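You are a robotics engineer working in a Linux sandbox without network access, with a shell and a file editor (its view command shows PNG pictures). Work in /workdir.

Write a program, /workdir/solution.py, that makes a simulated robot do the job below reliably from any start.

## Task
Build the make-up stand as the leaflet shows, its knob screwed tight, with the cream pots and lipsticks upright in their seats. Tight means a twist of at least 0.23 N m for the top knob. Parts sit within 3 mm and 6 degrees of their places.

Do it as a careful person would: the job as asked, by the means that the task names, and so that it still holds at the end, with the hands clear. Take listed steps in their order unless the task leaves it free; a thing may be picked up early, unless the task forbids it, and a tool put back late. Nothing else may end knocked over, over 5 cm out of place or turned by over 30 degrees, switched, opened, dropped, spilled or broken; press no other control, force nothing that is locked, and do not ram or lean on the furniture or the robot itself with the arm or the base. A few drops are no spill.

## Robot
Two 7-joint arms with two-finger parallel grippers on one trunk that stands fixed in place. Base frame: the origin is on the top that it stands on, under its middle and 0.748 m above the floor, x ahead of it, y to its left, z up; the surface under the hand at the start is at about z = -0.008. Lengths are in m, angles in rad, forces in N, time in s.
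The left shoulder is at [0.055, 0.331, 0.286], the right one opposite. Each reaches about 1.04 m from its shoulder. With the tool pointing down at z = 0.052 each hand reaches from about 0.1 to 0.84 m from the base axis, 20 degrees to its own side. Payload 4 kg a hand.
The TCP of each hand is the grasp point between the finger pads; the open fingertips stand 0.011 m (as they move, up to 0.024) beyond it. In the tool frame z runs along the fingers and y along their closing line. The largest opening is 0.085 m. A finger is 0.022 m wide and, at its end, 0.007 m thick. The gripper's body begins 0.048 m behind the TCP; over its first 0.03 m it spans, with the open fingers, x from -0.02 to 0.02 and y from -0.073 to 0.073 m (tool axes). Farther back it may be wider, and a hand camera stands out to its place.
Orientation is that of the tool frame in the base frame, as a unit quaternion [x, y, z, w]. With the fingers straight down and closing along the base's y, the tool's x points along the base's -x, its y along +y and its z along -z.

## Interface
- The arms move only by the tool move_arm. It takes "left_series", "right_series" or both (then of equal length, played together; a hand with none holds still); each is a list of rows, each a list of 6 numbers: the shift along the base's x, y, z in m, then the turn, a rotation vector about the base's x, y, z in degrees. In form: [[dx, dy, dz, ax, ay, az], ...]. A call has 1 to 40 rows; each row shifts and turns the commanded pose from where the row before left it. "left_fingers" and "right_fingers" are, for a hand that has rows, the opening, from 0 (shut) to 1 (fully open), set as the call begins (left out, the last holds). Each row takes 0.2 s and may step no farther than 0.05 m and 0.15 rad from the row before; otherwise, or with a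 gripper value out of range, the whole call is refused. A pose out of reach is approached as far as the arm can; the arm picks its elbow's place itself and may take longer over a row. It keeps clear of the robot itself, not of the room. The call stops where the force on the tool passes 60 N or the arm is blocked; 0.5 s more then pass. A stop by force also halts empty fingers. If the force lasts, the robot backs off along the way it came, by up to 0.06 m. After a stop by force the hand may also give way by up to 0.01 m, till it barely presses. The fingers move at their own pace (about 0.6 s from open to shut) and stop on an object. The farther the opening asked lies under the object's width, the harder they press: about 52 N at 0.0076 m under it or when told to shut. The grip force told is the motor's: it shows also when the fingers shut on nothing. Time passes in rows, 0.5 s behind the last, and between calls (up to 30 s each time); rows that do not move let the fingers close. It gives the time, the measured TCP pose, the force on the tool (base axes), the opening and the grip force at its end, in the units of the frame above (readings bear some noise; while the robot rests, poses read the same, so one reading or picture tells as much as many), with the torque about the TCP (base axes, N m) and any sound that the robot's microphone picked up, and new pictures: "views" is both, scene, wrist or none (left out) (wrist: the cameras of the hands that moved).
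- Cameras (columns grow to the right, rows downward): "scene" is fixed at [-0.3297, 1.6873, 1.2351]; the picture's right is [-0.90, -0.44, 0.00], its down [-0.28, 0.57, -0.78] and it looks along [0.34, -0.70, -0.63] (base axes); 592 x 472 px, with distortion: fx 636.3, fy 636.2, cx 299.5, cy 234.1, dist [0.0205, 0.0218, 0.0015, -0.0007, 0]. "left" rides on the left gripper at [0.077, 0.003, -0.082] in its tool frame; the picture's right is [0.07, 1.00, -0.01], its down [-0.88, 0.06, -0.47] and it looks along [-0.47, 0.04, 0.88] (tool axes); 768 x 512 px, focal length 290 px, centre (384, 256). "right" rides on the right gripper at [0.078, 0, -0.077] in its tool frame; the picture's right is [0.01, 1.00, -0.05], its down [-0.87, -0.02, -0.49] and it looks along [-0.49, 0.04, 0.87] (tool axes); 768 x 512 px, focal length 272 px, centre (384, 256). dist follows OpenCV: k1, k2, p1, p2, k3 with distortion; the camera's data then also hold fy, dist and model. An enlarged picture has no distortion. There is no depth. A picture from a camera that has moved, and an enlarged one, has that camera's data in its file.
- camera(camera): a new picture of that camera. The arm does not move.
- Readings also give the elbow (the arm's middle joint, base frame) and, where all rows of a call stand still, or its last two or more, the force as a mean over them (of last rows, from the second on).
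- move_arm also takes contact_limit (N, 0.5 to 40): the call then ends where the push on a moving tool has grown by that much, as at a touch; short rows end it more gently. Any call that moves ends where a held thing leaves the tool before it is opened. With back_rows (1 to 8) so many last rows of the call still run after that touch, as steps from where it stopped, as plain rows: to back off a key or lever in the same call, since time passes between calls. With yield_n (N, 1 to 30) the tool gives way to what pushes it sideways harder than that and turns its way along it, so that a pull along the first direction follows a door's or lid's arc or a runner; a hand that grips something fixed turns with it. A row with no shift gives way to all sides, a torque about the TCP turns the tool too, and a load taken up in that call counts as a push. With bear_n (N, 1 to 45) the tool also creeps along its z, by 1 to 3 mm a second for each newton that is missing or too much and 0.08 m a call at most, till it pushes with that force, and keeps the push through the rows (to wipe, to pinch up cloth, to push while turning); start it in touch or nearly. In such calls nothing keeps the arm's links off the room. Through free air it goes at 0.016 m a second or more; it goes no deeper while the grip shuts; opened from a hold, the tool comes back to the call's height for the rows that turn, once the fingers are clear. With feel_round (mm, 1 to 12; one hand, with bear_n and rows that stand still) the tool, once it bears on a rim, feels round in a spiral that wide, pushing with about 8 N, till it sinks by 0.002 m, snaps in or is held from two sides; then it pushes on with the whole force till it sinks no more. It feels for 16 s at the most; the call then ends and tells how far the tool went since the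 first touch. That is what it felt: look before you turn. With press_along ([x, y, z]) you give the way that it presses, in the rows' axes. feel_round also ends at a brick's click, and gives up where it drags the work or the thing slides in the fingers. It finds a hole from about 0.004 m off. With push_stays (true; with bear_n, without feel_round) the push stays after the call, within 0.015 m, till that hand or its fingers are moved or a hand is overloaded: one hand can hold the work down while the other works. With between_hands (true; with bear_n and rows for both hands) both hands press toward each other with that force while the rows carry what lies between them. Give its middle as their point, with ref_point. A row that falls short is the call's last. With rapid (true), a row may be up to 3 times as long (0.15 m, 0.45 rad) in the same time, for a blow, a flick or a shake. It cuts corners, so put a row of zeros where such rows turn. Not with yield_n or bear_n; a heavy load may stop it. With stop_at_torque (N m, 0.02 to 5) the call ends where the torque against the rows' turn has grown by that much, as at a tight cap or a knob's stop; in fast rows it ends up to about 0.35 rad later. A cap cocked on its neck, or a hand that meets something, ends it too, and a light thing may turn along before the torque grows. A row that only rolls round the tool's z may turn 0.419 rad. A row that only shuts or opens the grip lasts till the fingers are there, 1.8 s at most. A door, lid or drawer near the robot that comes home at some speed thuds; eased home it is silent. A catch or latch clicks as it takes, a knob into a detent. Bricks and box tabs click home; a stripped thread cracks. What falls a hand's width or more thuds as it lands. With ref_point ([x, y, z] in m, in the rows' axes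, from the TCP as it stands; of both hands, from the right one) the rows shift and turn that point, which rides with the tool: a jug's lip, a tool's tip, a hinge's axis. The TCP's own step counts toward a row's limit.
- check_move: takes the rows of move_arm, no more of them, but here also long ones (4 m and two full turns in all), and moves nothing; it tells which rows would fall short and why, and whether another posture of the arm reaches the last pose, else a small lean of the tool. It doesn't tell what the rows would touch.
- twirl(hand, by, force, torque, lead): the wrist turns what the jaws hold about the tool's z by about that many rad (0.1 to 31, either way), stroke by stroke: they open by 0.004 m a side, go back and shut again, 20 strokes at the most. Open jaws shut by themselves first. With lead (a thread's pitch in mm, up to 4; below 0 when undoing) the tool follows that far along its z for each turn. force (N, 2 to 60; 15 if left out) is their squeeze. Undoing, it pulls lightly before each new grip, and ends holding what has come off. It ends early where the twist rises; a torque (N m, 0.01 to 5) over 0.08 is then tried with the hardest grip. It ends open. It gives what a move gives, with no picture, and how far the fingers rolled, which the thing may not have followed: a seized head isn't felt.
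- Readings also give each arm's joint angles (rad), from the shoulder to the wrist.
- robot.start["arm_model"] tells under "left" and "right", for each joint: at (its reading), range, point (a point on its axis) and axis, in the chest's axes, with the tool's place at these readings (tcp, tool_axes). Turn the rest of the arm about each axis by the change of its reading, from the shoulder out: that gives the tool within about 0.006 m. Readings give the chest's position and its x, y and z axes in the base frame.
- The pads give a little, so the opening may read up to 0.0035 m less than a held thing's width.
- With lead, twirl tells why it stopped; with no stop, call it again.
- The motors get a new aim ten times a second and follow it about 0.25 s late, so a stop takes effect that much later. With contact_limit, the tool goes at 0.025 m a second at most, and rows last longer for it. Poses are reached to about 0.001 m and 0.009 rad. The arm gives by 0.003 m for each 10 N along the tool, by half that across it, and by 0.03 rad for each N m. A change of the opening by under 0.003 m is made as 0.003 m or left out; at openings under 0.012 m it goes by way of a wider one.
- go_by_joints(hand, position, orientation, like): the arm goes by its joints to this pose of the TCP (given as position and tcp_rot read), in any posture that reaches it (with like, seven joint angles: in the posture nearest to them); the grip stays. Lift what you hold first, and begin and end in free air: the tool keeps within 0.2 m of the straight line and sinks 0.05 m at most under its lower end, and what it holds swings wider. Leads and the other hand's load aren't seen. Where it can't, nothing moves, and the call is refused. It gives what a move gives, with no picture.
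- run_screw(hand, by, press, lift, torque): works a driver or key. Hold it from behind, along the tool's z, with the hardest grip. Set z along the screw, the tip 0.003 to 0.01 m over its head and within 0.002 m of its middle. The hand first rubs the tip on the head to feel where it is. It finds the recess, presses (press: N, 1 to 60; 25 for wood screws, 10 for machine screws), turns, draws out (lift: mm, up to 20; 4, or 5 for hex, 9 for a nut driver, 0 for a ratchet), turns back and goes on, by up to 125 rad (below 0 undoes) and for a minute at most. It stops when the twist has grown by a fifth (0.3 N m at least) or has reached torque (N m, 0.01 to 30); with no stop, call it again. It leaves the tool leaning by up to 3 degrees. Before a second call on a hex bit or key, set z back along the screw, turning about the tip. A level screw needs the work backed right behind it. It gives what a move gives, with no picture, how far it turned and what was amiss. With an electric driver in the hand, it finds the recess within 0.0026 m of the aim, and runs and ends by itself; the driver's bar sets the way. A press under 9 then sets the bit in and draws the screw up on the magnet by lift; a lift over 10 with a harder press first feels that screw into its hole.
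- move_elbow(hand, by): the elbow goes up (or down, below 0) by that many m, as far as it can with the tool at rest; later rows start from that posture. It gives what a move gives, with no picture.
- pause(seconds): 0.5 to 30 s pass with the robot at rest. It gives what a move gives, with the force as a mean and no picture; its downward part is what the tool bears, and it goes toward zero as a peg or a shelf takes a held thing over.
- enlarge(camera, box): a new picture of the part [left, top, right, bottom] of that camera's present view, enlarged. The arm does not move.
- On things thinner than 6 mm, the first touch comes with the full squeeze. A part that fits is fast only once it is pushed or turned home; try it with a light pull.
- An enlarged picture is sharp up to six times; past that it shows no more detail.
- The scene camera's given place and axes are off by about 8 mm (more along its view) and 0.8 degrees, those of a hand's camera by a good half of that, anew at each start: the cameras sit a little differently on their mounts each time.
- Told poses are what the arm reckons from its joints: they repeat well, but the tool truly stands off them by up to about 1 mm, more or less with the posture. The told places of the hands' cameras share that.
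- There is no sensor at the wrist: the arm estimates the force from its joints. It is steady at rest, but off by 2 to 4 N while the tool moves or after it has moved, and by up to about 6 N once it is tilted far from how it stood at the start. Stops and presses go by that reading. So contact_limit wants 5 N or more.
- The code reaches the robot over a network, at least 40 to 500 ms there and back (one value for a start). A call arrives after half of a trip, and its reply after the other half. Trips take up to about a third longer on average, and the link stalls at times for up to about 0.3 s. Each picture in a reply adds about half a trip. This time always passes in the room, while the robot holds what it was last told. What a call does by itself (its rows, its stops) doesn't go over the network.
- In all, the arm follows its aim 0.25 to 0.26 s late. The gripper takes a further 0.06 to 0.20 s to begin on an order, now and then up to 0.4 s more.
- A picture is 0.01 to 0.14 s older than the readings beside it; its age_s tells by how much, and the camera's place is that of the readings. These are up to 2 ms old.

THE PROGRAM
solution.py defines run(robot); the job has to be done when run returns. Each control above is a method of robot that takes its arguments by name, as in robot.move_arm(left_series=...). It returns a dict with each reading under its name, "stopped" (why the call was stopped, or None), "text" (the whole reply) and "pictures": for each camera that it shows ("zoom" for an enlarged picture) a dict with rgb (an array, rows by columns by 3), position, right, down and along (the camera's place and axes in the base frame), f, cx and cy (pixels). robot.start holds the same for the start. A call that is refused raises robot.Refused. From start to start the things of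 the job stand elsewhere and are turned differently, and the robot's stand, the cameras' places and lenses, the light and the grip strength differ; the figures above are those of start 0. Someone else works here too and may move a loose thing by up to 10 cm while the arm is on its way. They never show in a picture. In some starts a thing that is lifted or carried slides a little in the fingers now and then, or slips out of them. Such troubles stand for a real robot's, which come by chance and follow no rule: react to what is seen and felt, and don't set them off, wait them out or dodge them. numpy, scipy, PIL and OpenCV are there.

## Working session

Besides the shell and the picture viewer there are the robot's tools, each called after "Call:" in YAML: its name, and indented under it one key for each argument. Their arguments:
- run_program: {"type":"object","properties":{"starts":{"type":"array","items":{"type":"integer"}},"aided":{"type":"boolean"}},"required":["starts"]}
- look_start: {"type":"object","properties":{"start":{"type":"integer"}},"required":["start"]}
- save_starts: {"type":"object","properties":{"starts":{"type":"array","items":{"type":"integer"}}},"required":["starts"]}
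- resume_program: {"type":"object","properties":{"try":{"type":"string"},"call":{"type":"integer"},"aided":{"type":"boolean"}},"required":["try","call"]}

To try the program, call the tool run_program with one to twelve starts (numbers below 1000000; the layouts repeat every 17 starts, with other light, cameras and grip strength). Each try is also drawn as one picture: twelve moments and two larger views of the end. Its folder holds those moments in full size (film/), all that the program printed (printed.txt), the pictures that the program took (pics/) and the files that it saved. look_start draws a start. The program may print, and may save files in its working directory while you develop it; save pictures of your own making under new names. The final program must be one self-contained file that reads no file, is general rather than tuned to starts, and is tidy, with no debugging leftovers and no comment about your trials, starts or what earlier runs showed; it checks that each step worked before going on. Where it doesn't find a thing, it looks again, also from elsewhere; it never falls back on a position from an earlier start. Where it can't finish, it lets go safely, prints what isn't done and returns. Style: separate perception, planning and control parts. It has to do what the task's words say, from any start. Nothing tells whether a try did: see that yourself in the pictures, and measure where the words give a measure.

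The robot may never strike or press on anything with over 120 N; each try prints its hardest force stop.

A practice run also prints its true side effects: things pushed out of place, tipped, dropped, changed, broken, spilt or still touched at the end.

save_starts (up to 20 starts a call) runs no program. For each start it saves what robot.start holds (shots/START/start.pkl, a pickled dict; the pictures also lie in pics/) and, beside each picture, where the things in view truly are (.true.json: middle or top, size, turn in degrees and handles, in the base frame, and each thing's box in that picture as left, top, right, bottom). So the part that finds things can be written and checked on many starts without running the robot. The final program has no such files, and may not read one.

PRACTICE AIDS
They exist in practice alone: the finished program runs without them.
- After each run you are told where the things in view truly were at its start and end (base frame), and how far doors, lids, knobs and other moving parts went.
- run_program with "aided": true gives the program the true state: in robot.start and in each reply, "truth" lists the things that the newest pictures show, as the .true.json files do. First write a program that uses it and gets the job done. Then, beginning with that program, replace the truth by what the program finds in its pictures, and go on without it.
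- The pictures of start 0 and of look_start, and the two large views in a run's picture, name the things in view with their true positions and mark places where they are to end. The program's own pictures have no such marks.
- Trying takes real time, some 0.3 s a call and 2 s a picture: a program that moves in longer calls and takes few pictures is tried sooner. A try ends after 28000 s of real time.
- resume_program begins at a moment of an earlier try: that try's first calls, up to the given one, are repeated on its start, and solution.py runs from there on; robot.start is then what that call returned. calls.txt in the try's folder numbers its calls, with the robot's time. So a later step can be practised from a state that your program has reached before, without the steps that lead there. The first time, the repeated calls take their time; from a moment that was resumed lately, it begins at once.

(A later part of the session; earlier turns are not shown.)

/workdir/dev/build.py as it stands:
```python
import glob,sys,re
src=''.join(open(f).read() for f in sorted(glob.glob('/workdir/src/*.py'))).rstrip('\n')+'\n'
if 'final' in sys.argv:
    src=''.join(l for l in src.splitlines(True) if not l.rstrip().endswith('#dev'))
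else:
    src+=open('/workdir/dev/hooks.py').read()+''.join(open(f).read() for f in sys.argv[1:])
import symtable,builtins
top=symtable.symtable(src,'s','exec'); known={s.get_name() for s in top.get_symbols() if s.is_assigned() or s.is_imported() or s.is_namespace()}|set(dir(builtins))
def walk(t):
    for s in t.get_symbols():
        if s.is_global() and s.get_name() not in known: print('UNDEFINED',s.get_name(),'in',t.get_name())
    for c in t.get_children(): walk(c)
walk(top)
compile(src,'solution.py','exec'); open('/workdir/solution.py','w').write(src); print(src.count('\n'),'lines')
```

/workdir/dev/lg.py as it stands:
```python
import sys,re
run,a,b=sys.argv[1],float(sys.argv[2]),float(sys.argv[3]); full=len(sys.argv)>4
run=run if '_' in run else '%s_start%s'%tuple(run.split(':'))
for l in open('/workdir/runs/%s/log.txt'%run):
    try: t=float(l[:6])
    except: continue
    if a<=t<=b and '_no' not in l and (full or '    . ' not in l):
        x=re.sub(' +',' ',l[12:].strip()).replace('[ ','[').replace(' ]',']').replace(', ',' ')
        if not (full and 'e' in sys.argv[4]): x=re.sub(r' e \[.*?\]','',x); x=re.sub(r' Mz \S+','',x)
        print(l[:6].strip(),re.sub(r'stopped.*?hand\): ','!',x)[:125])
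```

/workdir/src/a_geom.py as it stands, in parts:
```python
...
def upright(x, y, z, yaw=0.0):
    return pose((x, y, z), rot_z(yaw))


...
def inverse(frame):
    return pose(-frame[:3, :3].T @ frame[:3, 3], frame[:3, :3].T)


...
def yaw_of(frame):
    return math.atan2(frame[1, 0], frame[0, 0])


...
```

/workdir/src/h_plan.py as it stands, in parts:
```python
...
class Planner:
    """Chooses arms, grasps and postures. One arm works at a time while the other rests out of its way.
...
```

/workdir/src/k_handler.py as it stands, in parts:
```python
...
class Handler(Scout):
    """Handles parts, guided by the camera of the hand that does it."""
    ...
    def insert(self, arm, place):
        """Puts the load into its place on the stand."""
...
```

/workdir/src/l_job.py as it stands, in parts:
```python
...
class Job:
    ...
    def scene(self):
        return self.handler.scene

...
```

```bash
cd /workdir && python dev/lg.py 041:60 595 625 fe | cut -c1-190; python dev/lg.py 041:60 660 800 | cut -c1-130
```

```text
595.3 . r [301.4 -241.7 36.] e [-0.5 0.2 0.3] F [2.6 -0.3 3.3] w 46.8 g 0.1 Mz -0.02
597.0 . r [302.4 -241.5 17.6] e [-0.2 -0. 0.6] F [1.3 -0.7 3.1] w 46.8 g 0.0 Mz -0.07
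598.4 . r [302.5 -241.5 18.] e [-0.1 -0. 1.] F [1.3 -1.1 3.0] w 39.2 g 62.0 Mz -0.08
599.9 . r [302.5 -241.4 57.3] e [-0.1 0.1 0.3] F [1.6 -0.1 -0.3] w 39.2 g 62.0 Mz -0.06
599.9 HAND OVER right [0.348 -0.166 0.169] cost 10.3 [0.227 0.698 -0.021 1.99 -0.091 0.969 -0.039] [-0.223 0.959 0.001 1.84 -0.803 
604.2 . r [348.4 -166.1 168.6] e [0.5 0.1 -0.4] F [-3.2 0.2 1.9] w 39.2 g 62.0 Mz -0.44
604.2 FIT 058 held long divider q 0.76 w 0.62 n 202 [-0.7 0.5 0.9 0.5 -0.1 0.1]
604.2 FIT 059 slid long divider q 0.75 w 0.60 n 201 [-0.9 0.6 0.9 0.2 0. 0.1]
608.7 . l [461.5 324.9 374.3] e [0.2 -0.1 0.] F [-0.6 0.6 -0.7] w 47.5 g 0.0 Mz -0.15
612.1 . l [327.5 -81.9 298.3] e [30.3 25.4 6.9] F [-1.0 -1.1 0.5] w 47.5 g 0.1 Mz -0.03 !the held thing left the tool; the commande
612.1 TROUBLE the left arm did not get where it was sent: !the held thing left the tool; the commanded pose is now the measured one
612.1 SET DOWN right long divider [0.31 -0.13 -0.009]
612.1 SET DOWN right long divider [0.296 -0.136 -0.009]
612.1 SET DOWN right long divider [0.29 -0.15 -0.009]
615.8 . l [456.7 340.7 378.4] e [-0.2 0.1 0.5] F [-1.6 -1.1 -1.4] w 47.5 g 0.1 Mz -0.14
619.4 . l [199.8 572.3 456.4] e [-0.3 -0.2 0.3] F [0.8 1.2 -1.1] w 47.5 g 0.1 Mz -0.18
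623.3 . r [347.9 -165.7 409.7] e [-0. 0.5 0.7] F [-2.1 -0.3 0.9] w 31.0 g 0.0 Mz -0.21
623.3 TROUBLE the long divider slipped out of the fingers
670.3 FIT 062 find long divider q 0.98 w 0.30 n 611 [0. 1.1 -10.7 -179.1 5.4 1.4]
670.3 TROUBLE the long divider needs another grip than it seemed to
670.3 PICK right long divider [0.289 -0.362 0.01] cost 3.5 lean 130
701.2 FIT 063 find long divider q 0.88 w 0.12 n 664 [0.4 -1.6 -0.3 179.7 -5.4 -0.2]
701.2 TROUBLE the long divider needs another grip than it seemed to
701.2 PICK left long divider [0.289 -0.363 0.01] cost 2.4 lean 30
727.2 FIT 064 find long divider q 0.99 w 0.50 n 606 [-0.4 1.4 -0.3 -179.7 5.4 0.1]
727.2 TROUBLE the long divider needs another grip than it seemed to
727.2 PICK right long divider [0.289 -0.362 0.009] cost 3.7 lean 130
757.6 FIT 065 find long divider q 0.99 w 0.95 n 512 [0.3 -1.3 0.1 0. -0.6 -0.]
759.4 FIT 066 find long divider q 0.99 w 0.98 n 200 [0.2 0.2 -0.1 -0. 0. 0.1]
766.9 SET DOWN right long divider [0.296 -0.136 0.028]
781.6 FIT 067 held long divider q 1.00 w 1.00 n 37 [-0.3 -0.3 -0. -0. 0. -0.1]
785.8 FIT 068 held long divider q 1.00 w 1.00 n 38 [-0.1 -0.3 0. -0. 0. -0.1]
789.5 PICK right long divider [0.31 -0.15 0.029] cost 3.2 lean 40
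```

```bash
cd /workdir && python dev/build.py dev/x_job.py && cat dev/x_job.py; sleep 500; grep -v " ok .*| moved [a-z ]*\( down:[a-z]*\)*$" /tmp/dry_move1.txt; wc -l /tmp/dry_move1.txt
```

```text
2997 lines
import json as _json
def _spy(robot):
    cam = robot.camera; out = open('truth.jsonl', 'w')
    class R:
        def __getattr__(s, k): return getattr(robot, k)
        def camera(s, camera):
            r = cam(camera=camera)
            if r.get('truth'): print(_json.dumps([_S['t'], r['truth']]), file=out, flush=True)
            return r
    return R()
def _final(robot, j):
    h = j.handler
    with contextlib.suppress(Trouble):
        top = apply(h.scene.stand, UP * 0.1)
        for arm in h.arms:
            h.go(h.planner.looks(h.planner.space(h.scene), top, [50, 40], [0.3], [arm]), LOOKING_WIDTH)
            arm.wide_view(); v = arm.look(np.vstack([t.corners for t in h.scene.built()]))
            cv2.imwrite('final_%s.jpg' % arm.name, v.rgb[..., ::-1])
def run(robot):
    Job.PATIENCE = globals().get('MOST', 20)
    robot = _spy(robot); j = Job(robot)
    try: j.run()
    except Exception as e: note('CRASH', __import__('traceback').format_exc()); print('CRASH', repr(e)[:100])
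    finally: keep('end', j.handler); print('t %.0f cpu %.0f rss %d' % (_S['t'], _time.process_time(), __import__('resource').getrusage(0).ru_maxrss>>10)); note('END', j.finished)
    if j.finished and j.tight: _final(robot, j)
024:203 L16 ok cpu 42 site [0.3  0.42] 90 | moved lipstick down:foot turn-90
024:204 L0 ok cpu 30 site [0.26 0.45] 2 | moved sleeve down:pot turn-90 turn90
024:205 L1 ok cpu 36 site [0.38 0.  ] 90 | moved pot down:foot turn90
024:206 L2 ok cpu 19 site [0.23 0.12] 70 | moved lipstick turn90
026:212 L8 ok cpu 24 site [0.41 0.39] 36 | moved small tier down:lipst turn-90
026:217 L13 ok cpu 16 site [ 0.36 -0.03] 12 | moved knob turn-90
026:220 L16 ok cpu 24 site [0.33 0.45] 87 | moved pot down:lipst turn-90
026:221 L0 ok cpu 31 site [0.26 0.42] 0 | moved pot down:foot turn-90
027:2 L2 ok cpu 17 site [0.23 0.11] 70 | moved pot turn90
027:5 L5 ok cpu 17 site [0.37 0.16] 25 | moved pot turn-90
030:19 L2 ok cpu 18 site [0.23 0.11] 67 | moved lipstick down:lipst turn90
031:22 L5 ok cpu 29 site [0.37 0.16] 29 | moved knob down:pot turn-90 turn90
032:30 L13 ok cpu 18 site [ 0.36 -0.03] 11 | moved lipstick turn-90
032:35 L1 ok cpu 32 site [ 0.32 -0.04] 81 | moved sleeve down:pot turn90
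033:36 L2 ok cpu 16 site [0.23 0.11] 65 | moved pot turn90
033:39 L5 ok cpu 18 site [0.38 0.16] 33 | moved lipstick down:pot turn90
47 /tmp/dry_move1.txt
```

```bash
cd /workdir && sleep 240; tail -n +48 /tmp/dry_move1.txt | grep "FAIL\|!"; pgrep -f dry.py | wc -l
```

```text
0
```

Call:
run_program:
  starts: [68,85,76,67,70,73,64]
  aided: true

```text
start 68: the program ran to its end; ended at 852 s after 473 calls; force stops 0; side effects: none; picture: runs/042_start68/film.png
truly, at the start (base frame, m): stand foot middle [0.258, 0.445, 0.075], turned 0.0 degrees; large tier middle [0.442, 0.755, 0.007], turned -90.0 degrees; small tier middle [0.427, 0.135, 0.007], turned -77.0 degrees; square sleeve middle [0.501, 0.382, 0.029], turned -155.0 degrees; long divider middle [0.217, 0.785, 0.018], turned 39.0 degrees; long divider middle [0.24, 0.757, 0.018], turned 39.0 degrees; long divider middle [0.262, 0.729, 0.018], turned 39.0 degrees; long divider middle [0.285, 0.701, 0.018], turned 39.0 degrees; short divider middle [0.214, 0.273, 0.014], turned 28.0 degrees; short divider middle [0.231, 0.241, 0.014], turned 28.0 degrees; short divider middle [0.247, 0.209, 0.014], turned 28.0 degrees; short divider middle [0.264, 0.177, 0.014], turned 28.0 degrees; cream pot middle [0.193, 0.078, 0.011], turned -130.0 degrees; lipstick middle [0.129, 0.453, 0.028], turned 154.0 degrees; cream pot middle [0.101, 0.532, 0.011], turned 108.0 degrees; lipstick middle [0.129, 0.273, 0.028], turned -145.0 degrees
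truly, at the end (base frame, m): stand foot middle [0.262, 0.452, 0.075], turned -174.0 degrees; large tier middle [0.262, 0.452, 0.025], turned -178.0 degrees; small tier middle [0.427, 0.135, 0.007], turned -77.0 degrees; square sleeve middle [0.501, 0.382, 0.029], turned -155.0 degrees; long divider middle [0.217, 0.785, 0.018], turned 39.0 degrees; long divider middle [0.206, 0.451, 0.035], turned -178.0 degrees; long divider middle [0.263, 0.396, 0.035], turned -88.0 degrees; long divider middle [0.261, 0.508, 0.035], turned 92.0 degrees; short divider middle [0.214, 0.273, 0.014], turned 28.0 degrees; short divider middle [0.231, 0.241, 0.014], turned 28.0 degrees; short divider middle [0.247, 0.209, 0.014], turned 28.0 degrees; short divider middle [0.264, 0.177, 0.014], turned 28.0 degrees; cream pot middle [0.193, 0.078, 0.011], turned -130.0 degrees; lipstick middle [0.129, 0.453, 0.028], turned 154.0 degrees; cream pot middle [0.101, 0.532, 0.011], turned 108.0 degrees; lipstick middle [0.129, 0.273, 0.028], turned -145.0 degrees
Not done: 1 x long divider, 4 x pot, 1 x sleeve, 1 x small tier, 4 x short divider, 1 x knob, 4 x lipstick, tightening the knob
t 852 cpu 136 rss 410

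start 85: the program ran to its end; ended at 1283 s after 584 calls; force stops 0; side effects: none; picture: runs/042_start85/film.png
truly, at the start (base frame, m): stand foot middle [0.258, 0.445, 0.075], turned 0.0 degrees; large tier middle [0.441, 0.755, 0.007], turned -90.0 degrees; small tier middle [0.427, 0.136, 0.007], turned -77.0 degrees; square sleeve middle [0.501, 0.382, 0.029], turned -155.0 degrees; long divider middle [0.217, 0.785, 0.018], turned 39.0 degrees; long divider middle [0.239, 0.757, 0.018], turned 39.0 degrees; long divider middle [0.262, 0.729, 0.018], turned 39.0 degrees; long divider middle [0.285, 0.701, 0.018], turned 39.0 degrees; short divider middle [0.214, 0.273, 0.014], turned 28.0 degrees; short divider middle [0.231, 0.241, 0.014], turned 28.0 degrees; short divider middle [0.247, 0.209, 0.014], turned 28.0 degrees; short divider middle [0.264, 0.177, 0.014], turned 28.0 degrees; cream pot middle [0.193, 0.078, 0.011], turned -130.0 degrees; lipstick middle [0.129, 0.453, 0.028], turned 154.0 degrees; cream pot middle [0.101, 0.532, 0.011], turned 108.0 degrees; lipstick middle [0.129, 0.273, 0.028], turned -145.0 degrees
truly, at the end (base frame, m): stand foot middle [0.261, 0.449, 0.075], turned -174.0 degrees; large tier middle [0.261, 0.449, 0.025], turned 1.0 degrees; small tier middle [0.427, 0.136, 0.007], turned -77.0 degrees; square sleeve middle [0.501, 0.382, 0.029], turned -155.0 degrees; long divider middle [0.259, 0.505, 0.035], turned 91.0 degrees; long divider middle [0.239, 0.757, 0.018], turned 39.0 degrees; long divider middle [0.262, 0.393, 0.035], turned -89.0 degrees; long divider middle [0.205, 0.448, 0.035], turned -179.0 degrees; short divider middle [0.214, 0.273, 0.014], turned 28.0 degrees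; short divider middle [0.231, 0.241, 0.014], turned 28.0 degrees; short divider middle [0.247, 0.209, 0.014], turned 28.0 degrees; short divider middle [0.264, 0.177, 0.014], turned 28.0 degrees; cream pot middle [0.193, 0.078, 0.011], turned -130.0 degrees; lipstick middle [0.129, 0.453, 0.028], turned 154.0 degrees; cream pot middle [0.101, 0.532, 0.011], turned 108.0 degrees; lipstick middle [0.129, 0.273, 0.028], turned -145.0 degrees
Not done: 1 x long divider, 4 x pot, 1 x sleeve, 1 x small tier, 4 x short divider, 1 x knob, 4 x lipstick, tightening the knob
t 1283 cpu 178 rss 442

start 76: the program ran to its end; ended at 1702 s after 1012 calls; force stops 0; side effects: none; picture: runs/042_start76/film.png
truly, at the start (base frame, m): stand foot middle [0.412, 0.388, 0.073], turned 119.0 degrees; large tier middle [0.527, 0.75, 0.008], turned -86.0 degrees; small tier middle [0.454, 0.146, 0.008], turned -120.0 degrees; square sleeve middle [0.358, 0.521, 0.029], turned 101.0 degrees; long divider middle [0.279, 0.837, 0.018], turned 33.0 degrees; long divider middle [0.297, 0.808, 0.018], turned 33.0 degrees; long divider middle [0.316, 0.78, 0.018], turned 33.0 degrees; long divider middle [0.335, 0.751, 0.018], turned 33.0 degrees; short divider middle [0.175, 0.226, 0.014], turned 27.0 degrees; short divider middle [0.191, 0.196, 0.014], turned 27.0 degrees; short divider middle [0.206, 0.165, 0.014], turned 27.0 degrees; short divider middle [0.221, 0.135, 0.014], turned 27.0 degrees; cream pot middle [0.183, 0.526, 0.012], turned -38.0 degrees; lipstick middle [0.154, 0.409, 0.028], turned 19.0 degrees; cream pot middle [0.261, 0.322, 0.012], turned -106.0 degrees; lipstick middle [0.21, 0.477, 0.028], turned -4.0 degrees
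truly, at the end (base frame, m): large tier middle [0.406, 0.319, 0.025], turned -138.0 degrees; small tier middle [0.406, 0.319, 0.124], turned -139.0 degrees; square sleeve middle [0.406, 0.319, 0.075], turned 42.0 degrees; long divider middle [0.441, 0.281, 0.034], turned 132.0 degrees; long divider middle [0.371, 0.359, 0.034], turned -48.0 degrees; long divider middle [0.445, 0.354, 0.034], turned 42.0 degrees; long divider middle [0.368, 0.284, 0.034], turned -138.0 degrees; short divider middle [0.375, 0.292, 0.13], turned 41.0 degrees; short divider middle [0.38, 0.349, 0.13], turned -49.0 degrees; short divider middle [0.433, 0.288, 0.13], turned -49.0 degrees; short divider middle [0.437, 0.346, 0.13], turned 41.0 degrees; cream pot middle [0.402, 0.264, 0.032], turned 140.0 degrees; lipstick middle [0.41, 0.363, 0.148], turned 52.0 degrees; cream pot middle [0.351, 0.323, 0.032], turned -167.0 degrees; lipstick middle [0.362, 0.322, 0.148], turned -19.0 degrees; cream pot middle [0.46, 0.317, 0.032], turned -119.0 degrees
t 1684 cpu 169 rss 424

start 67: the program ran to its end; ended at 654 s after 413 calls; force stops 0; side effects: none; picture: runs/042_start67/film.png
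truly, at the start (base frame, m): stand foot middle [0.333, 0.455, 0.075], turned 88.0 degrees; large tier middle [0.508, 0.11, 0.008], turned -89.0 degrees; small tier middle [0.56, 0.718, 0.008], turned -81.0 degrees; square sleeve middle [0.462, 0.368, 0.03], turned -148.0 degrees; long divider middle [0.304, 0.238, 0.016], turned -8.0 degrees; long divider middle [0.362, 0.755, 0.019], turned -35.0 degrees; long divider middle [0.342, 0.726, 0.019], turned -35.0 degrees; long divider middle [0.325, 0.695, 0.019], turned -34.0 degrees; short divider middle [0.31, 0.272, 0.01], turned -8.0 degrees; short divider middle [0.382, 0.784, 0.015], turned -35.0 degrees; short divider middle [0.3, 0.203, 0.01], turned -8.0 degrees; short divider middle [0.296, 0.169, 0.012], turned -9.0 degrees; cream pot middle [0.479, 0.533, 0.012], turned 26.0 degrees; lipstick middle [0.447, 0.476, 0.028], turned 54.0 degrees; cream pot middle [0.185, 0.557, 0.012], turned -136.0 degrees; lipstick middle [0.088, 0.186, 0.028], turned 11.0 degrees
truly, at the end (base frame, m): stand foot middle [0.337, 0.462, 0.075], turned 92.0 degrees; large tier middle [0.337, 0.462, 0.026], turned -92.0 degrees; small tier middle [0.56, 0.718, 0.008], turned -81.0 degrees; square sleeve middle [0.462, 0.368, 0.03], turned -148.0 degrees; long divider middle [0.304, 0.238, 0.016], turned -8.0 degrees; long divider middle [0.391, 0.46, 0.035], turned -2.0 degrees; long divider middle [0.335, 0.407, 0.035], turned -92.0 degrees; long divider middle [0.339, 0.517, 0.035], turned -92.0 degrees; short divider middle [0.31, 0.272, 0.01], turned -8.0 degrees; short divider middle [0.382, 0.784, 0.015], turned -35.0 degrees; short divider middle [0.3, 0.203, 0.01], turned -8.0 degrees; short divider middle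 [0.296, 0.169, 0.012], turned -9.0 degrees; cream pot middle [0.479, 0.533, 0.012], turned 26.0 degrees; lipstick middle [0.431, 0.6, 0.028], turned 74.0 degrees; cream pot middle [0.185, 0.557, 0.012], turned -136.0 degrees; lipstick middle [0.088, 0.186, 0.028], turned 11.0 degrees
Not done: 1 x long divider, 4 x pot, 1 x sleeve, 1 x small tier, 4 x short divider, 1 x knob, 4 x lipstick, tightening the knob
t 654 cpu 91 rss 366

start 70: the program ran to its end; ended at 906 s after 435 calls; force stops 0; side effects: none; picture: runs/042_start70/film.png
truly, at the start (base frame, m): stand foot middle [0.227, 0.114, 0.086], turned 70.0 degrees; large tier middle [0.445, 0.51, 0.015], turned -99.0 degrees; small tier middle [0.464, -0.076, 0.015], turned -77.0 degrees; square sleeve middle [0.314, 0.281, 0.039], turned -38.0 degrees; long divider middle [0.213, 0.577, 0.027], turned -3.0 degrees; long divider middle [0.211, 0.539, 0.027], turned -3.0 degrees; long divider middle [0.209, 0.502, 0.027], turned -3.0 degrees; long divider middle [0.207, 0.465, 0.027], turned -3.0 degrees; short divider middle [0.294, -0.039, 0.023], turned -29.0 degrees; short divider middle [0.276, -0.072, 0.023], turned -29.0 degrees; short divider middle [0.258, -0.105, 0.023], turned -29.0 degrees; short divider middle [0.24, -0.138, 0.023], turned -29.0 degrees; cream pot middle [0.303, 0.351, 0.019], turned -108.0 degrees; lipstick middle [0.502, 0.129, 0.037], turned -131.0 degrees; cream pot middle [0.16, 0.398, 0.019], turned 91.0 degrees; lipstick middle [0.398, 0.178, 0.037], turned 149.0 degrees
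truly, at the end (base frame, m): stand foot middle [0.228, 0.108, 0.086], turned 67.0 degrees; large tier middle [0.228, 0.108, 0.034], turned -109.0 degrees; small tier middle [0.464, -0.076, 0.015], turned -77.0 degrees; square sleeve middle [0.314, 0.281, 0.039], turned -38.0 degrees; long divider middle [0.246, 0.163, 0.044], turned 71.0 degrees; long divider middle [0.209, 0.052, 0.044], turned -109.0 degrees; long divider middle [0.283, 0.089, 0.044], turned -19.0 degrees; long divider middle [0.207, 0.463, 0.027], turned -4.0 degrees; short divider middle [0.294, -0.039, 0.023], turned -29.0 degrees; short divider middle [0.276, -0.072, 0.023], turned -29.0 degrees; short divider middle [0.258, -0.105, 0.023], turned -29.0 degrees; short divider middle [0.24, -0.138, 0.023], turned -29.0 degrees; cream pot middle [0.303, 0.351, 0.019], turned -108.0 degrees; lipstick middle [0.502, 0.129, 0.037], turned -131.0 degrees; cream pot middle [0.16, 0.398, 0.019], turned 91.0 degrees; lipstick middle [0.398, 0.178, 0.037], turned 149.0 degrees
Not done: 1 x long divider, 4 x pot, 1 x sleeve, 1 x small tier, 4 x short divider, 1 x knob, 4 x lipstick, tightening the knob
t 906 cpu 81 rss 384

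start 73: the program ran to its end; ended at 1618 s after 836 calls; force stops 0; side effects: none; picture: runs/042_start73/film.png
truly, at the start (base frame, m): stand foot middle [0.373, 0.157, 0.076], turned -152.0 degrees; large tier middle [0.477, 0.443, 0.007], turned -76.0 degrees; small tier middle [0.456, -0.109, 0.007], turned 178.0 degrees; square sleeve middle [0.162, -0.147, 0.03], turned 87.0 degrees; long divider middle [0.289, 0.497, 0.018], turned -12.0 degrees; long divider middle [0.313, -0.121, 0.018], turned 1.0 degrees; long divider middle [0.273, 0.426, 0.018], turned -15.0 degrees; long divider middle [0.312, -0.193, 0.018], turned 1.0 degrees; short divider middle [0.313, -0.085, 0.014], turned -1.0 degrees; short divider middle [0.312, -0.157, 0.014], turned 179.0 degrees; short divider middle [0.276, 0.462, 0.014], turned 165.0 degrees; short divider middle [0.259, 0.392, 0.014], turned -15.0 degrees; cream pot middle [0.225, -0.004, 0.011], turned -87.0 degrees; lipstick middle [0.21, -0.05, 0.028], turned 83.0 degrees; cream pot middle [0.194, 0.199, 0.011], turned -106.0 degrees; lipstick middle [0.115, -0.104, 0.028], turned 99.0 degrees
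truly, at the end (base frame, m): large tier middle [0.374, 0.156, 0.025], turned -156.0 degrees; small tier middle [0.374, 0.156, 0.131], turned -156.0 degrees; square sleeve middle [0.374, 0.156, 0.078], turned 24.0 degrees; long divider middle [0.324, 0.133, 0.035], turned -156.0 degrees; long divider middle [0.425, 0.178, 0.035], turned 24.0 degrees; long divider middle [0.396, 0.105, 0.035], turned -66.0 degrees; long divider middle [0.352, 0.207, 0.035], turned 114.0 degrees; short divider middle [0.336, 0.139, 0.137], turned 24.0 degrees; short divider middle [0.392, 0.117, 0.137], turned 114.0 degrees; short divider middle [0.414, 0.173, 0.137], turned -156.0 degrees; short divider middle [0.358, 0.195, 0.137], turned -66.0 degrees; cream pot middle [0.354, 0.101, 0.033], turned 114.0 degrees; lipstick middle [0.358, 0.111, 0.156], turned 92.0 degrees; cream pot middle [0.429, 0.135, 0.033], turned -62.0 degrees; lipstick middle [0.419, 0.138, 0.156], turned 130.0 degrees; cream pot middle [0.319, 0.178, 0.033], turned -131.0 degrees
t 1599 cpu 101 rss 366

start 64: the program ran to its end; ended at 614 s after 386 calls; force stops 0; side effects: none; picture: runs/042_start64/film.png
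truly, at the start (base frame, m): stand foot middle [0.358, -0.029, 0.082], turned 15.0 degrees; large tier middle [0.456, 0.356, 0.009], turned -83.0 degrees; small tier middle [0.387, -0.25, 0.009], turned -74.0 degrees; square sleeve middle [0.501, -0.096, 0.033], turned 119.0 degrees; long divider middle [0.211, 0.426, 0.02], turned -5.0 degrees; long divider middle [0.207, 0.388, 0.02], turned -5.0 degrees; long divider middle [0.204, 0.349, 0.02], turned -5.0 degrees; long divider middle [0.201, 0.311, 0.02], turned -5.0 degrees; short divider middle [0.211, -0.116, 0.016], turned 6.0 degrees; short divider middle [0.215, -0.154, 0.016], turned 6.0 degrees; short divider middle [0.216, -0.194, 0.016], turned 6.0 degrees; short divider middle [0.223, -0.231, 0.016], turned 6.0 degrees; cream pot middle [0.321, 0.175, 0.013], turned 58.0 degrees; lipstick middle [0.201, 0.023, 0.031], turned -28.0 degrees; cream pot middle [0.218, 0.231, 0.013], turned 106.0 degrees; lipstick middle [0.212, 0.065, 0.031], turned -76.0 degrees
truly, at the end (base frame, m): stand foot middle [0.359, -0.024, 0.082], turned 15.0 degrees; large tier middle [0.359, -0.024, 0.028], turned -79.0 degrees; small tier middle [0.387, -0.25, 0.009], turned -74.0 degrees; square sleeve middle [0.501, -0.096, 0.033], turned 119.0 degrees; long divider middle [0.3, -0.035, 0.039], turned -169.0 degrees; long divider middle [0.207, 0.388, 0.02], turned -5.0 degrees; long divider middle [0.348, 0.035, 0.039], turned 101.0 degrees; long divider middle [0.37, -0.083, 0.039], turned -79.0 degrees; short divider middle [0.211, -0.116, 0.016], turned 6.0 degrees; short divider middle [0.215, -0.154, 0.016], turned 6.0 degrees; short divider middle [0.216, -0.194, 0.016], turned 6.0 degrees; short divider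 middle [0.223, -0.231, 0.016], turned 6.0 degrees; cream pot middle [0.321, 0.175, 0.013], turned 58.0 degrees; lipstick middle [0.201, 0.023, 0.031], turned -28.0 degrees; cream pot middle [0.218, 0.231, 0.013], turned 106.0 degrees; lipstick middle [0.212, 0.065, 0.031], turned -76.0 degrees
Not done: 1 x long divider, 4 x pot, 1 x sleeve, 1 x small tier, 4 x short divider, 1 x knob, 4 x lipstick, tightening the knob
t 614 cpu 71 rss 344
```

```bash
cd /workdir && for s in 64 67; do echo == $s; grep -a -v "   \. " runs/042_start$s/log.txt | grep -a -A22 -m1 "TURN" | cut -c1-150; done; grep -a -A14 -m1 TURN runs/042_start64/log.txt | cut -c1-170
```

```text
== 64
 344.6  46.1 TURN right -90.0 0.10527504239248028
 349.1  46.4 FIT 046 stand large tier q 0.86 w 0.82 n 1848 [ 0.5 -0.8  0.1 -0.  -0.  -0.3]
 349.1  46.5 FIT 047 stand post q 0.87 w 0.56 n 152 [-0.4  1.   0.  -0.  -0.  -0. ]
 367.9  47.7 FIT 048 stand large tier q 0.88 w 0.81 n 1916 [-1.   0.5  0.2 -0.  -0.1 -3.9]
 367.9  48.1 FIT 049 stand post q 0.94 w 0.86 n 130 [ 0.2 -0.1  0.   0.   0.  -0.2]
 367.9  48.6 TURN right -90.0 0.10543722191589884
 372.6  48.9 FIT 050 stand large tier q 0.84 w 0.76 n 1838 [ 0.5 -0.  -0.2  0.   0.  -4.1]
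 372.6  49.0 FIT 051 stand post q 0.96 w 0.80 n 154 [ 0.5  0.2 -0.   0.  -0.  -0. ]
 391.4  50.2 FIT 052 stand large tier q 0.86 w 0.81 n 1929 [-0.4  2.   0.4 -0.  -0.1 -4.2]
 391.4  50.7 FIT 053 stand post q 0.92 w 0.79 n 130 [ 0.3 -0.3  0.  -0.   0.   0.6]
 391.4  51.1 TURN right -90.0 0.3482247709558031
 398.6  51.4 FIT 054 stand large tier q 0.84 w 0.79 n 1826 [ 0.1 -0.2 -0.3 -0.   0.  -4.3]
 398.6  51.5 FIT 055 stand post q 0.96 w 0.77 n 153 [ 0.5 -0.  -0.   0.  -0.   0. ]
 417.1  52.6 FIT 056 stand large tier q 0.88 w 0.85 n 1927 [ 0.2  0.6  0.1 -0.1 -0.2 -4.1]
 417.1  53.0 FIT 057 stand post q 0.94 w 0.85 n 130 [ 0.3 -0.4  0.  -0.   0.  -0.2]
 417.1  53.4 TURN right -90.0 0.35010982068590724
 424.1  53.7 FIT 058 stand large tier q 0.87 w 0.82 n 1836 [ 0.1 -0.4 -0.2 -0.  -0.  -4.3]
 424.1  53.8 FIT 059 stand post q 0.95 w 0.76 n 155 [ 0.6  0.1 -0.  -0.  -0.  -0. ]
 443.2  55.0 FIT 060 stand large tier q 0.90 w 0.86 n 1918 [ 0.5  0.4 -0.  -0.1  0.1 -4.3]
 443.2  55.4 FIT 061 stand post q 0.91 w 0.83 n 130 [-0.3 -0.2  0.  -0.   0.   0.4]
 443.2  55.9 TURN right -90.0 0.34891707184685244
 450.9  56.2 FIT 062 stand large tier q 0.85 w 0.79 n 1828 [-0.1 -0.3  0.  -0.   0.1 -4.3]
 450.9  56.3 FIT 063 stand post q 0.95 w 0.75 n 155 [ 0.1  0.2 -0.   0.  -0.   0. ]
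== 67
 368.5  65.6 TURN left -90.0 0.2319722156287297
 376.4  65.9 FIT 048 stand large tier q 0.81 w 0.73 n 1678 [0.1 0.4 0.1 0.1 0.  0.2]
 376.4  66.0 FIT 049 stand post q 0.99 w 0.88 n 145 [-0.2 -0.4  0.   0.  -0.   0. ]
 395.2  67.0 FIT 050 stand large tier q 0.90 w 0.83 n 1763 [-0.5  0.9  0.1 -0.  -0.2 -2.5]
 395.2  67.5 FIT 051 stand post q 0.97 w 0.93 n 113 [ 0.8 -0.   0.   0.   0.   0.7]
 395.2  67.9 TURN left -90.0 0.44681762418521703
 403.1  68.2 FIT 052 stand large tier q 0.84 w 0.80 n 1653 [ 0.   0.2 -0.1  0.1 -0.  -2.7]
 403.1  68.2 FIT 053 stand post q 0.99 w 0.93 n 141 [ 0.7  0.1  0.   0.  -0.   0. ]
 421.4  69.5 FIT 054 stand large tier q 0.89 w 0.84 n 1781 [ 0.2  1.7  0.1  0.1 -0.1 -4. ]
 421.4  69.9 FIT 055 stand post q 0.96 w 0.91 n 113 [0.4 0.  0.  0.  0.  0.6]
 421.4  70.4 TURN left -90.0 0.449083406465175
 429.6  70.7 FIT 056 stand large tier q 0.84 w 0.77 n 1660 [ 0.   0.1  0.   0.1  0.  -4.3]
 429.6  70.8 FIT 057 stand post q 0.99 w 0.94 n 143 [ 0.4 -0.   0.   0.  -0.   0. ]
 448.3  72.0 FIT 058 stand large tier q 0.89 w 0.83 n 1778 [-0.8  0.7  0.   0.  -0.1 -4.3]
 448.3  72.4 FIT 059 stand post q 0.95 w 0.89 n 114 [ 0.3 -0.2  0.   0.   0.   0.5]
 448.3  72.9 TURN left -90.0 0.45316446370469865
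 456.4  73.3 FIT 060 stand large tier q 0.84 w 0.79 n 1659 [ 0.2  0.1 -0.3  0.1 -0.  -4.3]
 456.4  73.3 FIT 061 stand post q 1.00 w 1.00 n 145 [ 0.5 -0.1  0.   0.  -0.   0. ]
 475.1  74.6 FIT 062 stand large tier q 0.88 w 0.85 n 1772 [-0.5  0.9  0.2  0.  -0.2 -4. ]
 475.1  75.1 FIT 063 stand post q 0.97 w 0.93 n 114 [ 0.6 -0.1  0.   0.   0.   0.6]
 475.1  75.6 TURN left -90.0 0.4571938747171144
 483.5  75.9 FIT 064 stand large tier q 0.81 w 0.76 n 1663 [ 0.2  0.  -0.1  0.1  0.  -4.3]
 483.5  76.0 FIT 065 stand post q 0.97 w 0.85 n 143 [ 0.4  0.   0.   0.  -0.   0. ]
 344.6  46.1 TURN right -90.0 0.10527504239248028
 346.6  46.2    . r [341.4  28.4 234. ] e [-0.7 -0.3  0.1] F [-0.2, 0.3, -0.5] w 14.0 g 0.1 Mz 0.00 
 348.1  46.2    . r [358.  -29.7 222.8] e [0.2 0.1 0.8] F [1.5, 1.5, -0.6] w 14.0 g 0.0 Mz -0.05 
 349.1  46.2    . r [357.9 -29.8 222.1] e [0.1 0.  0.1] F [0.2, 1.7, 0.6] w 22.7 g 0.0 Mz 0.03 
 349.1  46.4 FIT 046 stand large tier q 0.86 w 0.82 n 1848 [ 0.5 -0.8  0.1 -0.  -0.  -0.3]
 349.1  46.5 FIT 047 stand post q 0.87 w 0.56 n 152 [-0.4  1.   0.  -0.  -0.  -0. ]
 350.4  46.5    . r [357.8 -29.5 199.7] e [ 0.1  0.1 -0.2] F [-0.2, 0.1, 1.2] w 22.7 g 0.1 Mz 0.22 
 352.9  46.5    . r [357.8 -29.6 152.7] e [0.1 0.1 0.3] F [0.2, 0.8, -0.4] w 22.7 g 0.2 Mz 0.30 
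 354.1  46.5    . r [357.8 -29.6 152.5] e [0.1 0.1 0.1] F [0.7, 0.6, 0.6] w 15.2 g 30.3 Mz 0.22 
 359.4  46.5    . r [358.1 -29.1 151. ] e [ 0.4  0.6 -1.4] F [0.3, -0.1, -3.7] w 15.2 g 31.3 Mz 0.09 
 361.6  46.5    . r [357.3 -29.8 152.6] e [-0.4 -0.1  0.2] F [-0.1, -0.1, 0.9] w 22.7 g 0.0 Mz 0.07 
 362.6  46.5    . r [357.2 -29.6 223. ] e [-0.5  0.1  0.6] F [0.5, -0.5, -0.4] w 22.7 g 0.1 Mz -0.18 
 364.6  46.6    . r [297.5 -59.2 379.6] e [-0.4 -0.5  0.3] F [0.7, -0.1, 0.9] w 22.7 g 0.0 Mz -0.06 
 365.6  46.6    . r [298.2 -58.2 379.7] e [0.3 0.5 0.4] F [-0.6, -0.4, -0.8] w 13.5 g 0.0 Mz -0.10 
 367.9  46.8    . r [298.2 -58.6 239.2] e [ 0.3  0.1 -0.1] F [1.1, -0.5, 1.1] w 13.5 g 0.1 Mz 0.01 
```

```bash
cd /workdir && cat > /tmp/e.py <<'E'
import sys; sys.path.insert(0,'/workdir/dev'); from ed import sub
sub('k_handler',("""        scene.stand = upright(*scene.stand[:3, 3], yaw_of(arm.pose @ inverse(grasp)))
""","""        scene.post_yaw = yaw_of(arm.pose @ inverse(grasp))
        scene.stand = upright(*scene.stand[:3, 3], scene.post_yaw)
"""))
E
python /tmp/e.py; grep -n "post_yaw" src/*.py | cut -c1-120; python dev/build.py dev/x_job.py; for s in 76 73 70; do echo "== $s"; grep -a "TROUBLE\|HAND OVER\|SHOVE\|SET DOWN\|END\|TURN\|SITE" runs/042_start$s/log.txt | awk '{$2="";print}' | cut -c1-70 | sed 's/TROUBLE the/!/; s/slipped out of the fingers/slip/; s/\] cost.*//; s/\.0 [0-9.]*$//' | tr '\n' ';'; echo; done
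```

```text
src/e_scene.py:45:        self.stand, self.post_yaw, self.stand_sure = pose(), 0.0, False
src/e_scene.py:128:            part, doubt, reach = part.at(upright(*part.pose[:3, 3], self.post_yaw)), [0.001, 0.001, 0
src/e_scene.py:135:            self.post_yaw = yaw_of(frame) if anchor is self.post else self.post_yaw
src/k_handler.py:232:        scene.post_yaw = yaw_of(arm.pose @ inverse(grasp))
src/k_handler.py:233:        scene.stand = upright(*scene.stand[:3, 3], scene.post_yaw)
2998 lines
== 76
255.7  SITE [ 0.4 0.32 -0.007] 0.7853981633974484;289.8  SET DOWN left foot [ 0.4 0.32 -0.007];510.1  ! long divider slip;547.7  HAND OVER left [0.35 0.661 0.17 ;584.4  !re is no way to the place of the long divider;584.4  SET DOWN right long divider [ 0.37 0.63 -0.007];584.4  SET DOWN right long divider [ 0.37 0.63 -0.007];584.4  SET DOWN right long divider [ 0.37 0.63 -0.007];584.4  SET DOWN right long divider [ 0.37 0.63 -0.007];584.4  SET DOWN right long divider [ 0.43 0.57 -0.007];584.4  SET DOWN right long divider [ 0.43 0.57 -0.007];584.4  SET DOWN right long divider [ 0.43 0.57 -0.007];584.4  SET DOWN right long divider [ 0.43 0.57 -0.007];584.4  SET DOWN right long divider [ 0.43 0.69 -0.007];584.4  SET DOWN right long divider [ 0.43 0.69 -0.007];584.4  SET DOWN right long divider [ 0.43 0.69 -0.007];584.4  SET DOWN right long divider [ 0.43 0.69 -0.007];584.4  SET DOWN right long divider [ 0.49 0.63 -0.007];584.4  SET DOWN right long divider [ 0.49 0.63 -0.007];584.4  SET DOWN right long divider [ 0.49 0.63 -0.007];584.4  SET DOWN right long divider [ 0.49 0.63 -0.007];584.4  SET DOWN right long divider [ 0.49 0.51 -0.007];584.4  SET DOWN right long divider [ 0.49 0.51 -0.007];584.4  SET DOWN right long divider [ 0.49 0.51 -0.007];584.4  SET DOWN right long divider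 [ 0.49 0.51 -0.007];584.4  SET DOWN right long divider [ 0.49 0.75 -0.007];584.4  SET DOWN right long divider [ 0.49 0.75 -0.007];584.4  SET DOWN right long divider [ 0.49 0.75 -0.007];584.4  SET DOWN right long divider [ 0.49 0.75 -0.007];584.4  SET DOWN right long divider [ 0.16 0.03 -0.007];584.4  SET DOWN right long divider [ 0.16 0.03 -0.007];584.4  SET DOWN right long divider [ 0.16 0.03 -0.007];584.4  SET DOWN right long divider [ 0.16 0.03 -0.007];584.4  SET DOWN right long divider [ 0.61 0.12 -0.007];584.4  SET DOWN right long divider [ 0.61 0.12 -0.007];584.4  SET DOWN right long divider [ 0.61 0.12 -0.007];584.4  SET DOWN right long divider [ 0.61 0.12 -0.007];584.4  SET DOWN right long divider [ 0.55 0.03 -0.007];584.4  SET DOWN right long divider [ 0.55 0.03 -0.007];584.4  SET DOWN right long divider [ 0.55 0.03 -0.007];584.4  SET DOWN right long divider [ 0.55 0.03 -0.007];584.4  SET DOWN right long divider [ 0.64 0.03 -0.007];584.4  SET DOWN right long divider [ 0.64 0.03 -0.007];584.4  SET DOWN right long divider [ 0.64 0.03 -0.007];584.4  SET DOWN right long divider [ 0.64 0.03 -0.007];584.4  SET DOWN right long divider [0.35 0.63 0.032];584.4  SET DOWN right long divider [0.356 0.616 0.032];584.4  SET DOWN right long divider [0.37 0.61 0.032];584.4  SET DOWN right long divider [0.384 0.616 0.032];584.4  SET DOWN right long divider [0.39 0.63 0.032];584.4  SET DOWN right long divider [0.384 0.644 0.032];584.4  SET DOWN right long divider [0.37 0.65 0.032];584.4  SET DOWN right long divider [0.356 0.644 0.032];584.4  SET DOWN right long divider [0.41 0.57 0.032];584.4  SET DOWN right long divider [0.416 0.556 0.032];584.4  SET DOWN right long divider [0.43 0.55 0.032];584.4  SET DOWN right long divider [0.444 0.556 0.032];584.4  SET DOWN right long divider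 [0.45 0.57 0.032];584.4  SET DOWN right long divider [0.444 0.584 0.032];584.4  SET DOWN right long divider [0.43 0.59 0.032];584.4  SET DOWN right long divider [0.416 0.584 0.032];584.4  SET DOWN right long divider [0.41 0.69 0.032];584.4  SET DOWN right long divider [0.416 0.676 0.032];584.4  SET DOWN right long divider [0.43 0.67 0.032];584.4  SET DOWN right long divider [0.444 0.676 0.032];584.4  SET DOWN right long divider [0.45 0.69 0.032];584.4  SET DOWN right long divider [0.444 0.704 0.032];584.4  SET DOWN right long divider [0.43 0.71 0.032];584.4  SET DOWN right long divider [0.416 0.704 0.032];584.4  SET DOWN right long divider [0.47 0.63 0.032];584.4  SET DOWN right long divider [0.476 0.616 0.032];584.4  SET DOWN right long divider [0.49 0.61 0.032];584.4  SET DOWN right long divider [0.504 0.616 0.032];584.4  SET DOWN right long divider [0.51 0.63 0.032];584.4  SET DOWN right long divider [0.504 0.644 0.032];584.4  SET DOWN right long divider [0.49 0.65 0.032];584.4  SET DOWN right long divider [0.476 0.644 0.032];584.4  SET DOWN right long divider [0.47 0.51 0.032];584.4  SET DOWN right long divider [0.476 0.496 0.032];584.4  SET DOWN right long divider [0.49 0.49 0.032];584.4  SET DOWN right long divider [0.504 0.496 0.032];584.4  SET DOWN right long divider [0.51 0.51 0.032];584.4  SET DOWN right long divider [0.504 0.524 0.032];584.4  SET DOWN right long divider [0.49 0.53 0.032];584.4  SET DOWN right long divider [0.476 0.524 0.032];584.4  SET DOWN right long divider [0.47 0.75 0.032];584.4  SET DOWN right long divider [0.476 0.736 0.032];584.4  SET DOWN right long divider [0.49 0.73 0.032];584.4  SET DOWN right long divider [0.504 0.736 0.032];584.4  SET DOWN right long divider [0.51 0.75 0.032];584.4  SET DOWN right long divider [0.504 0.764 0.032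];584.4  SET DOWN right long divider [0.49 0.77 0.032];584.4  SET DOWN right long divider [0.476 0.764 0.032];584.4  SET DOWN right long divider [0.14 0.03 0.032];646.0  TROUBLE a long divider is no longer where it was;689.0  HAND OVER right [0.18 0.004 0.177;1125.9  ! short divider slip;1576.0  ! lipstick slip;1684.4  END True;
== 73
207.9  SITE [ 0.373 0.158 -0.008] 2.051743044408261;244.4  SET DOWN right pot [ 0.16 0.12 -0.008];951.8  ! short divider slip;1059.8  HAND OVER left [0.434 0.345 0.178;1137.1  ! knob slip;1598.7  END True;
== 70
244.8  SITE [ 0.227 0.114 -0.001] 2.7244839016914595;444.5  ! long divider slip;539.5  TURN left 90;576.3  TURN left 90;611.0  TURN left 90;645.0  TURN left 90;679.8  TURN left 90;713.7  TURN left 90;748.7  TURN left 90;783.4  TURN left 90;820.3  TURN left -90;855.7  TURN left 90;906.0  END False;
```

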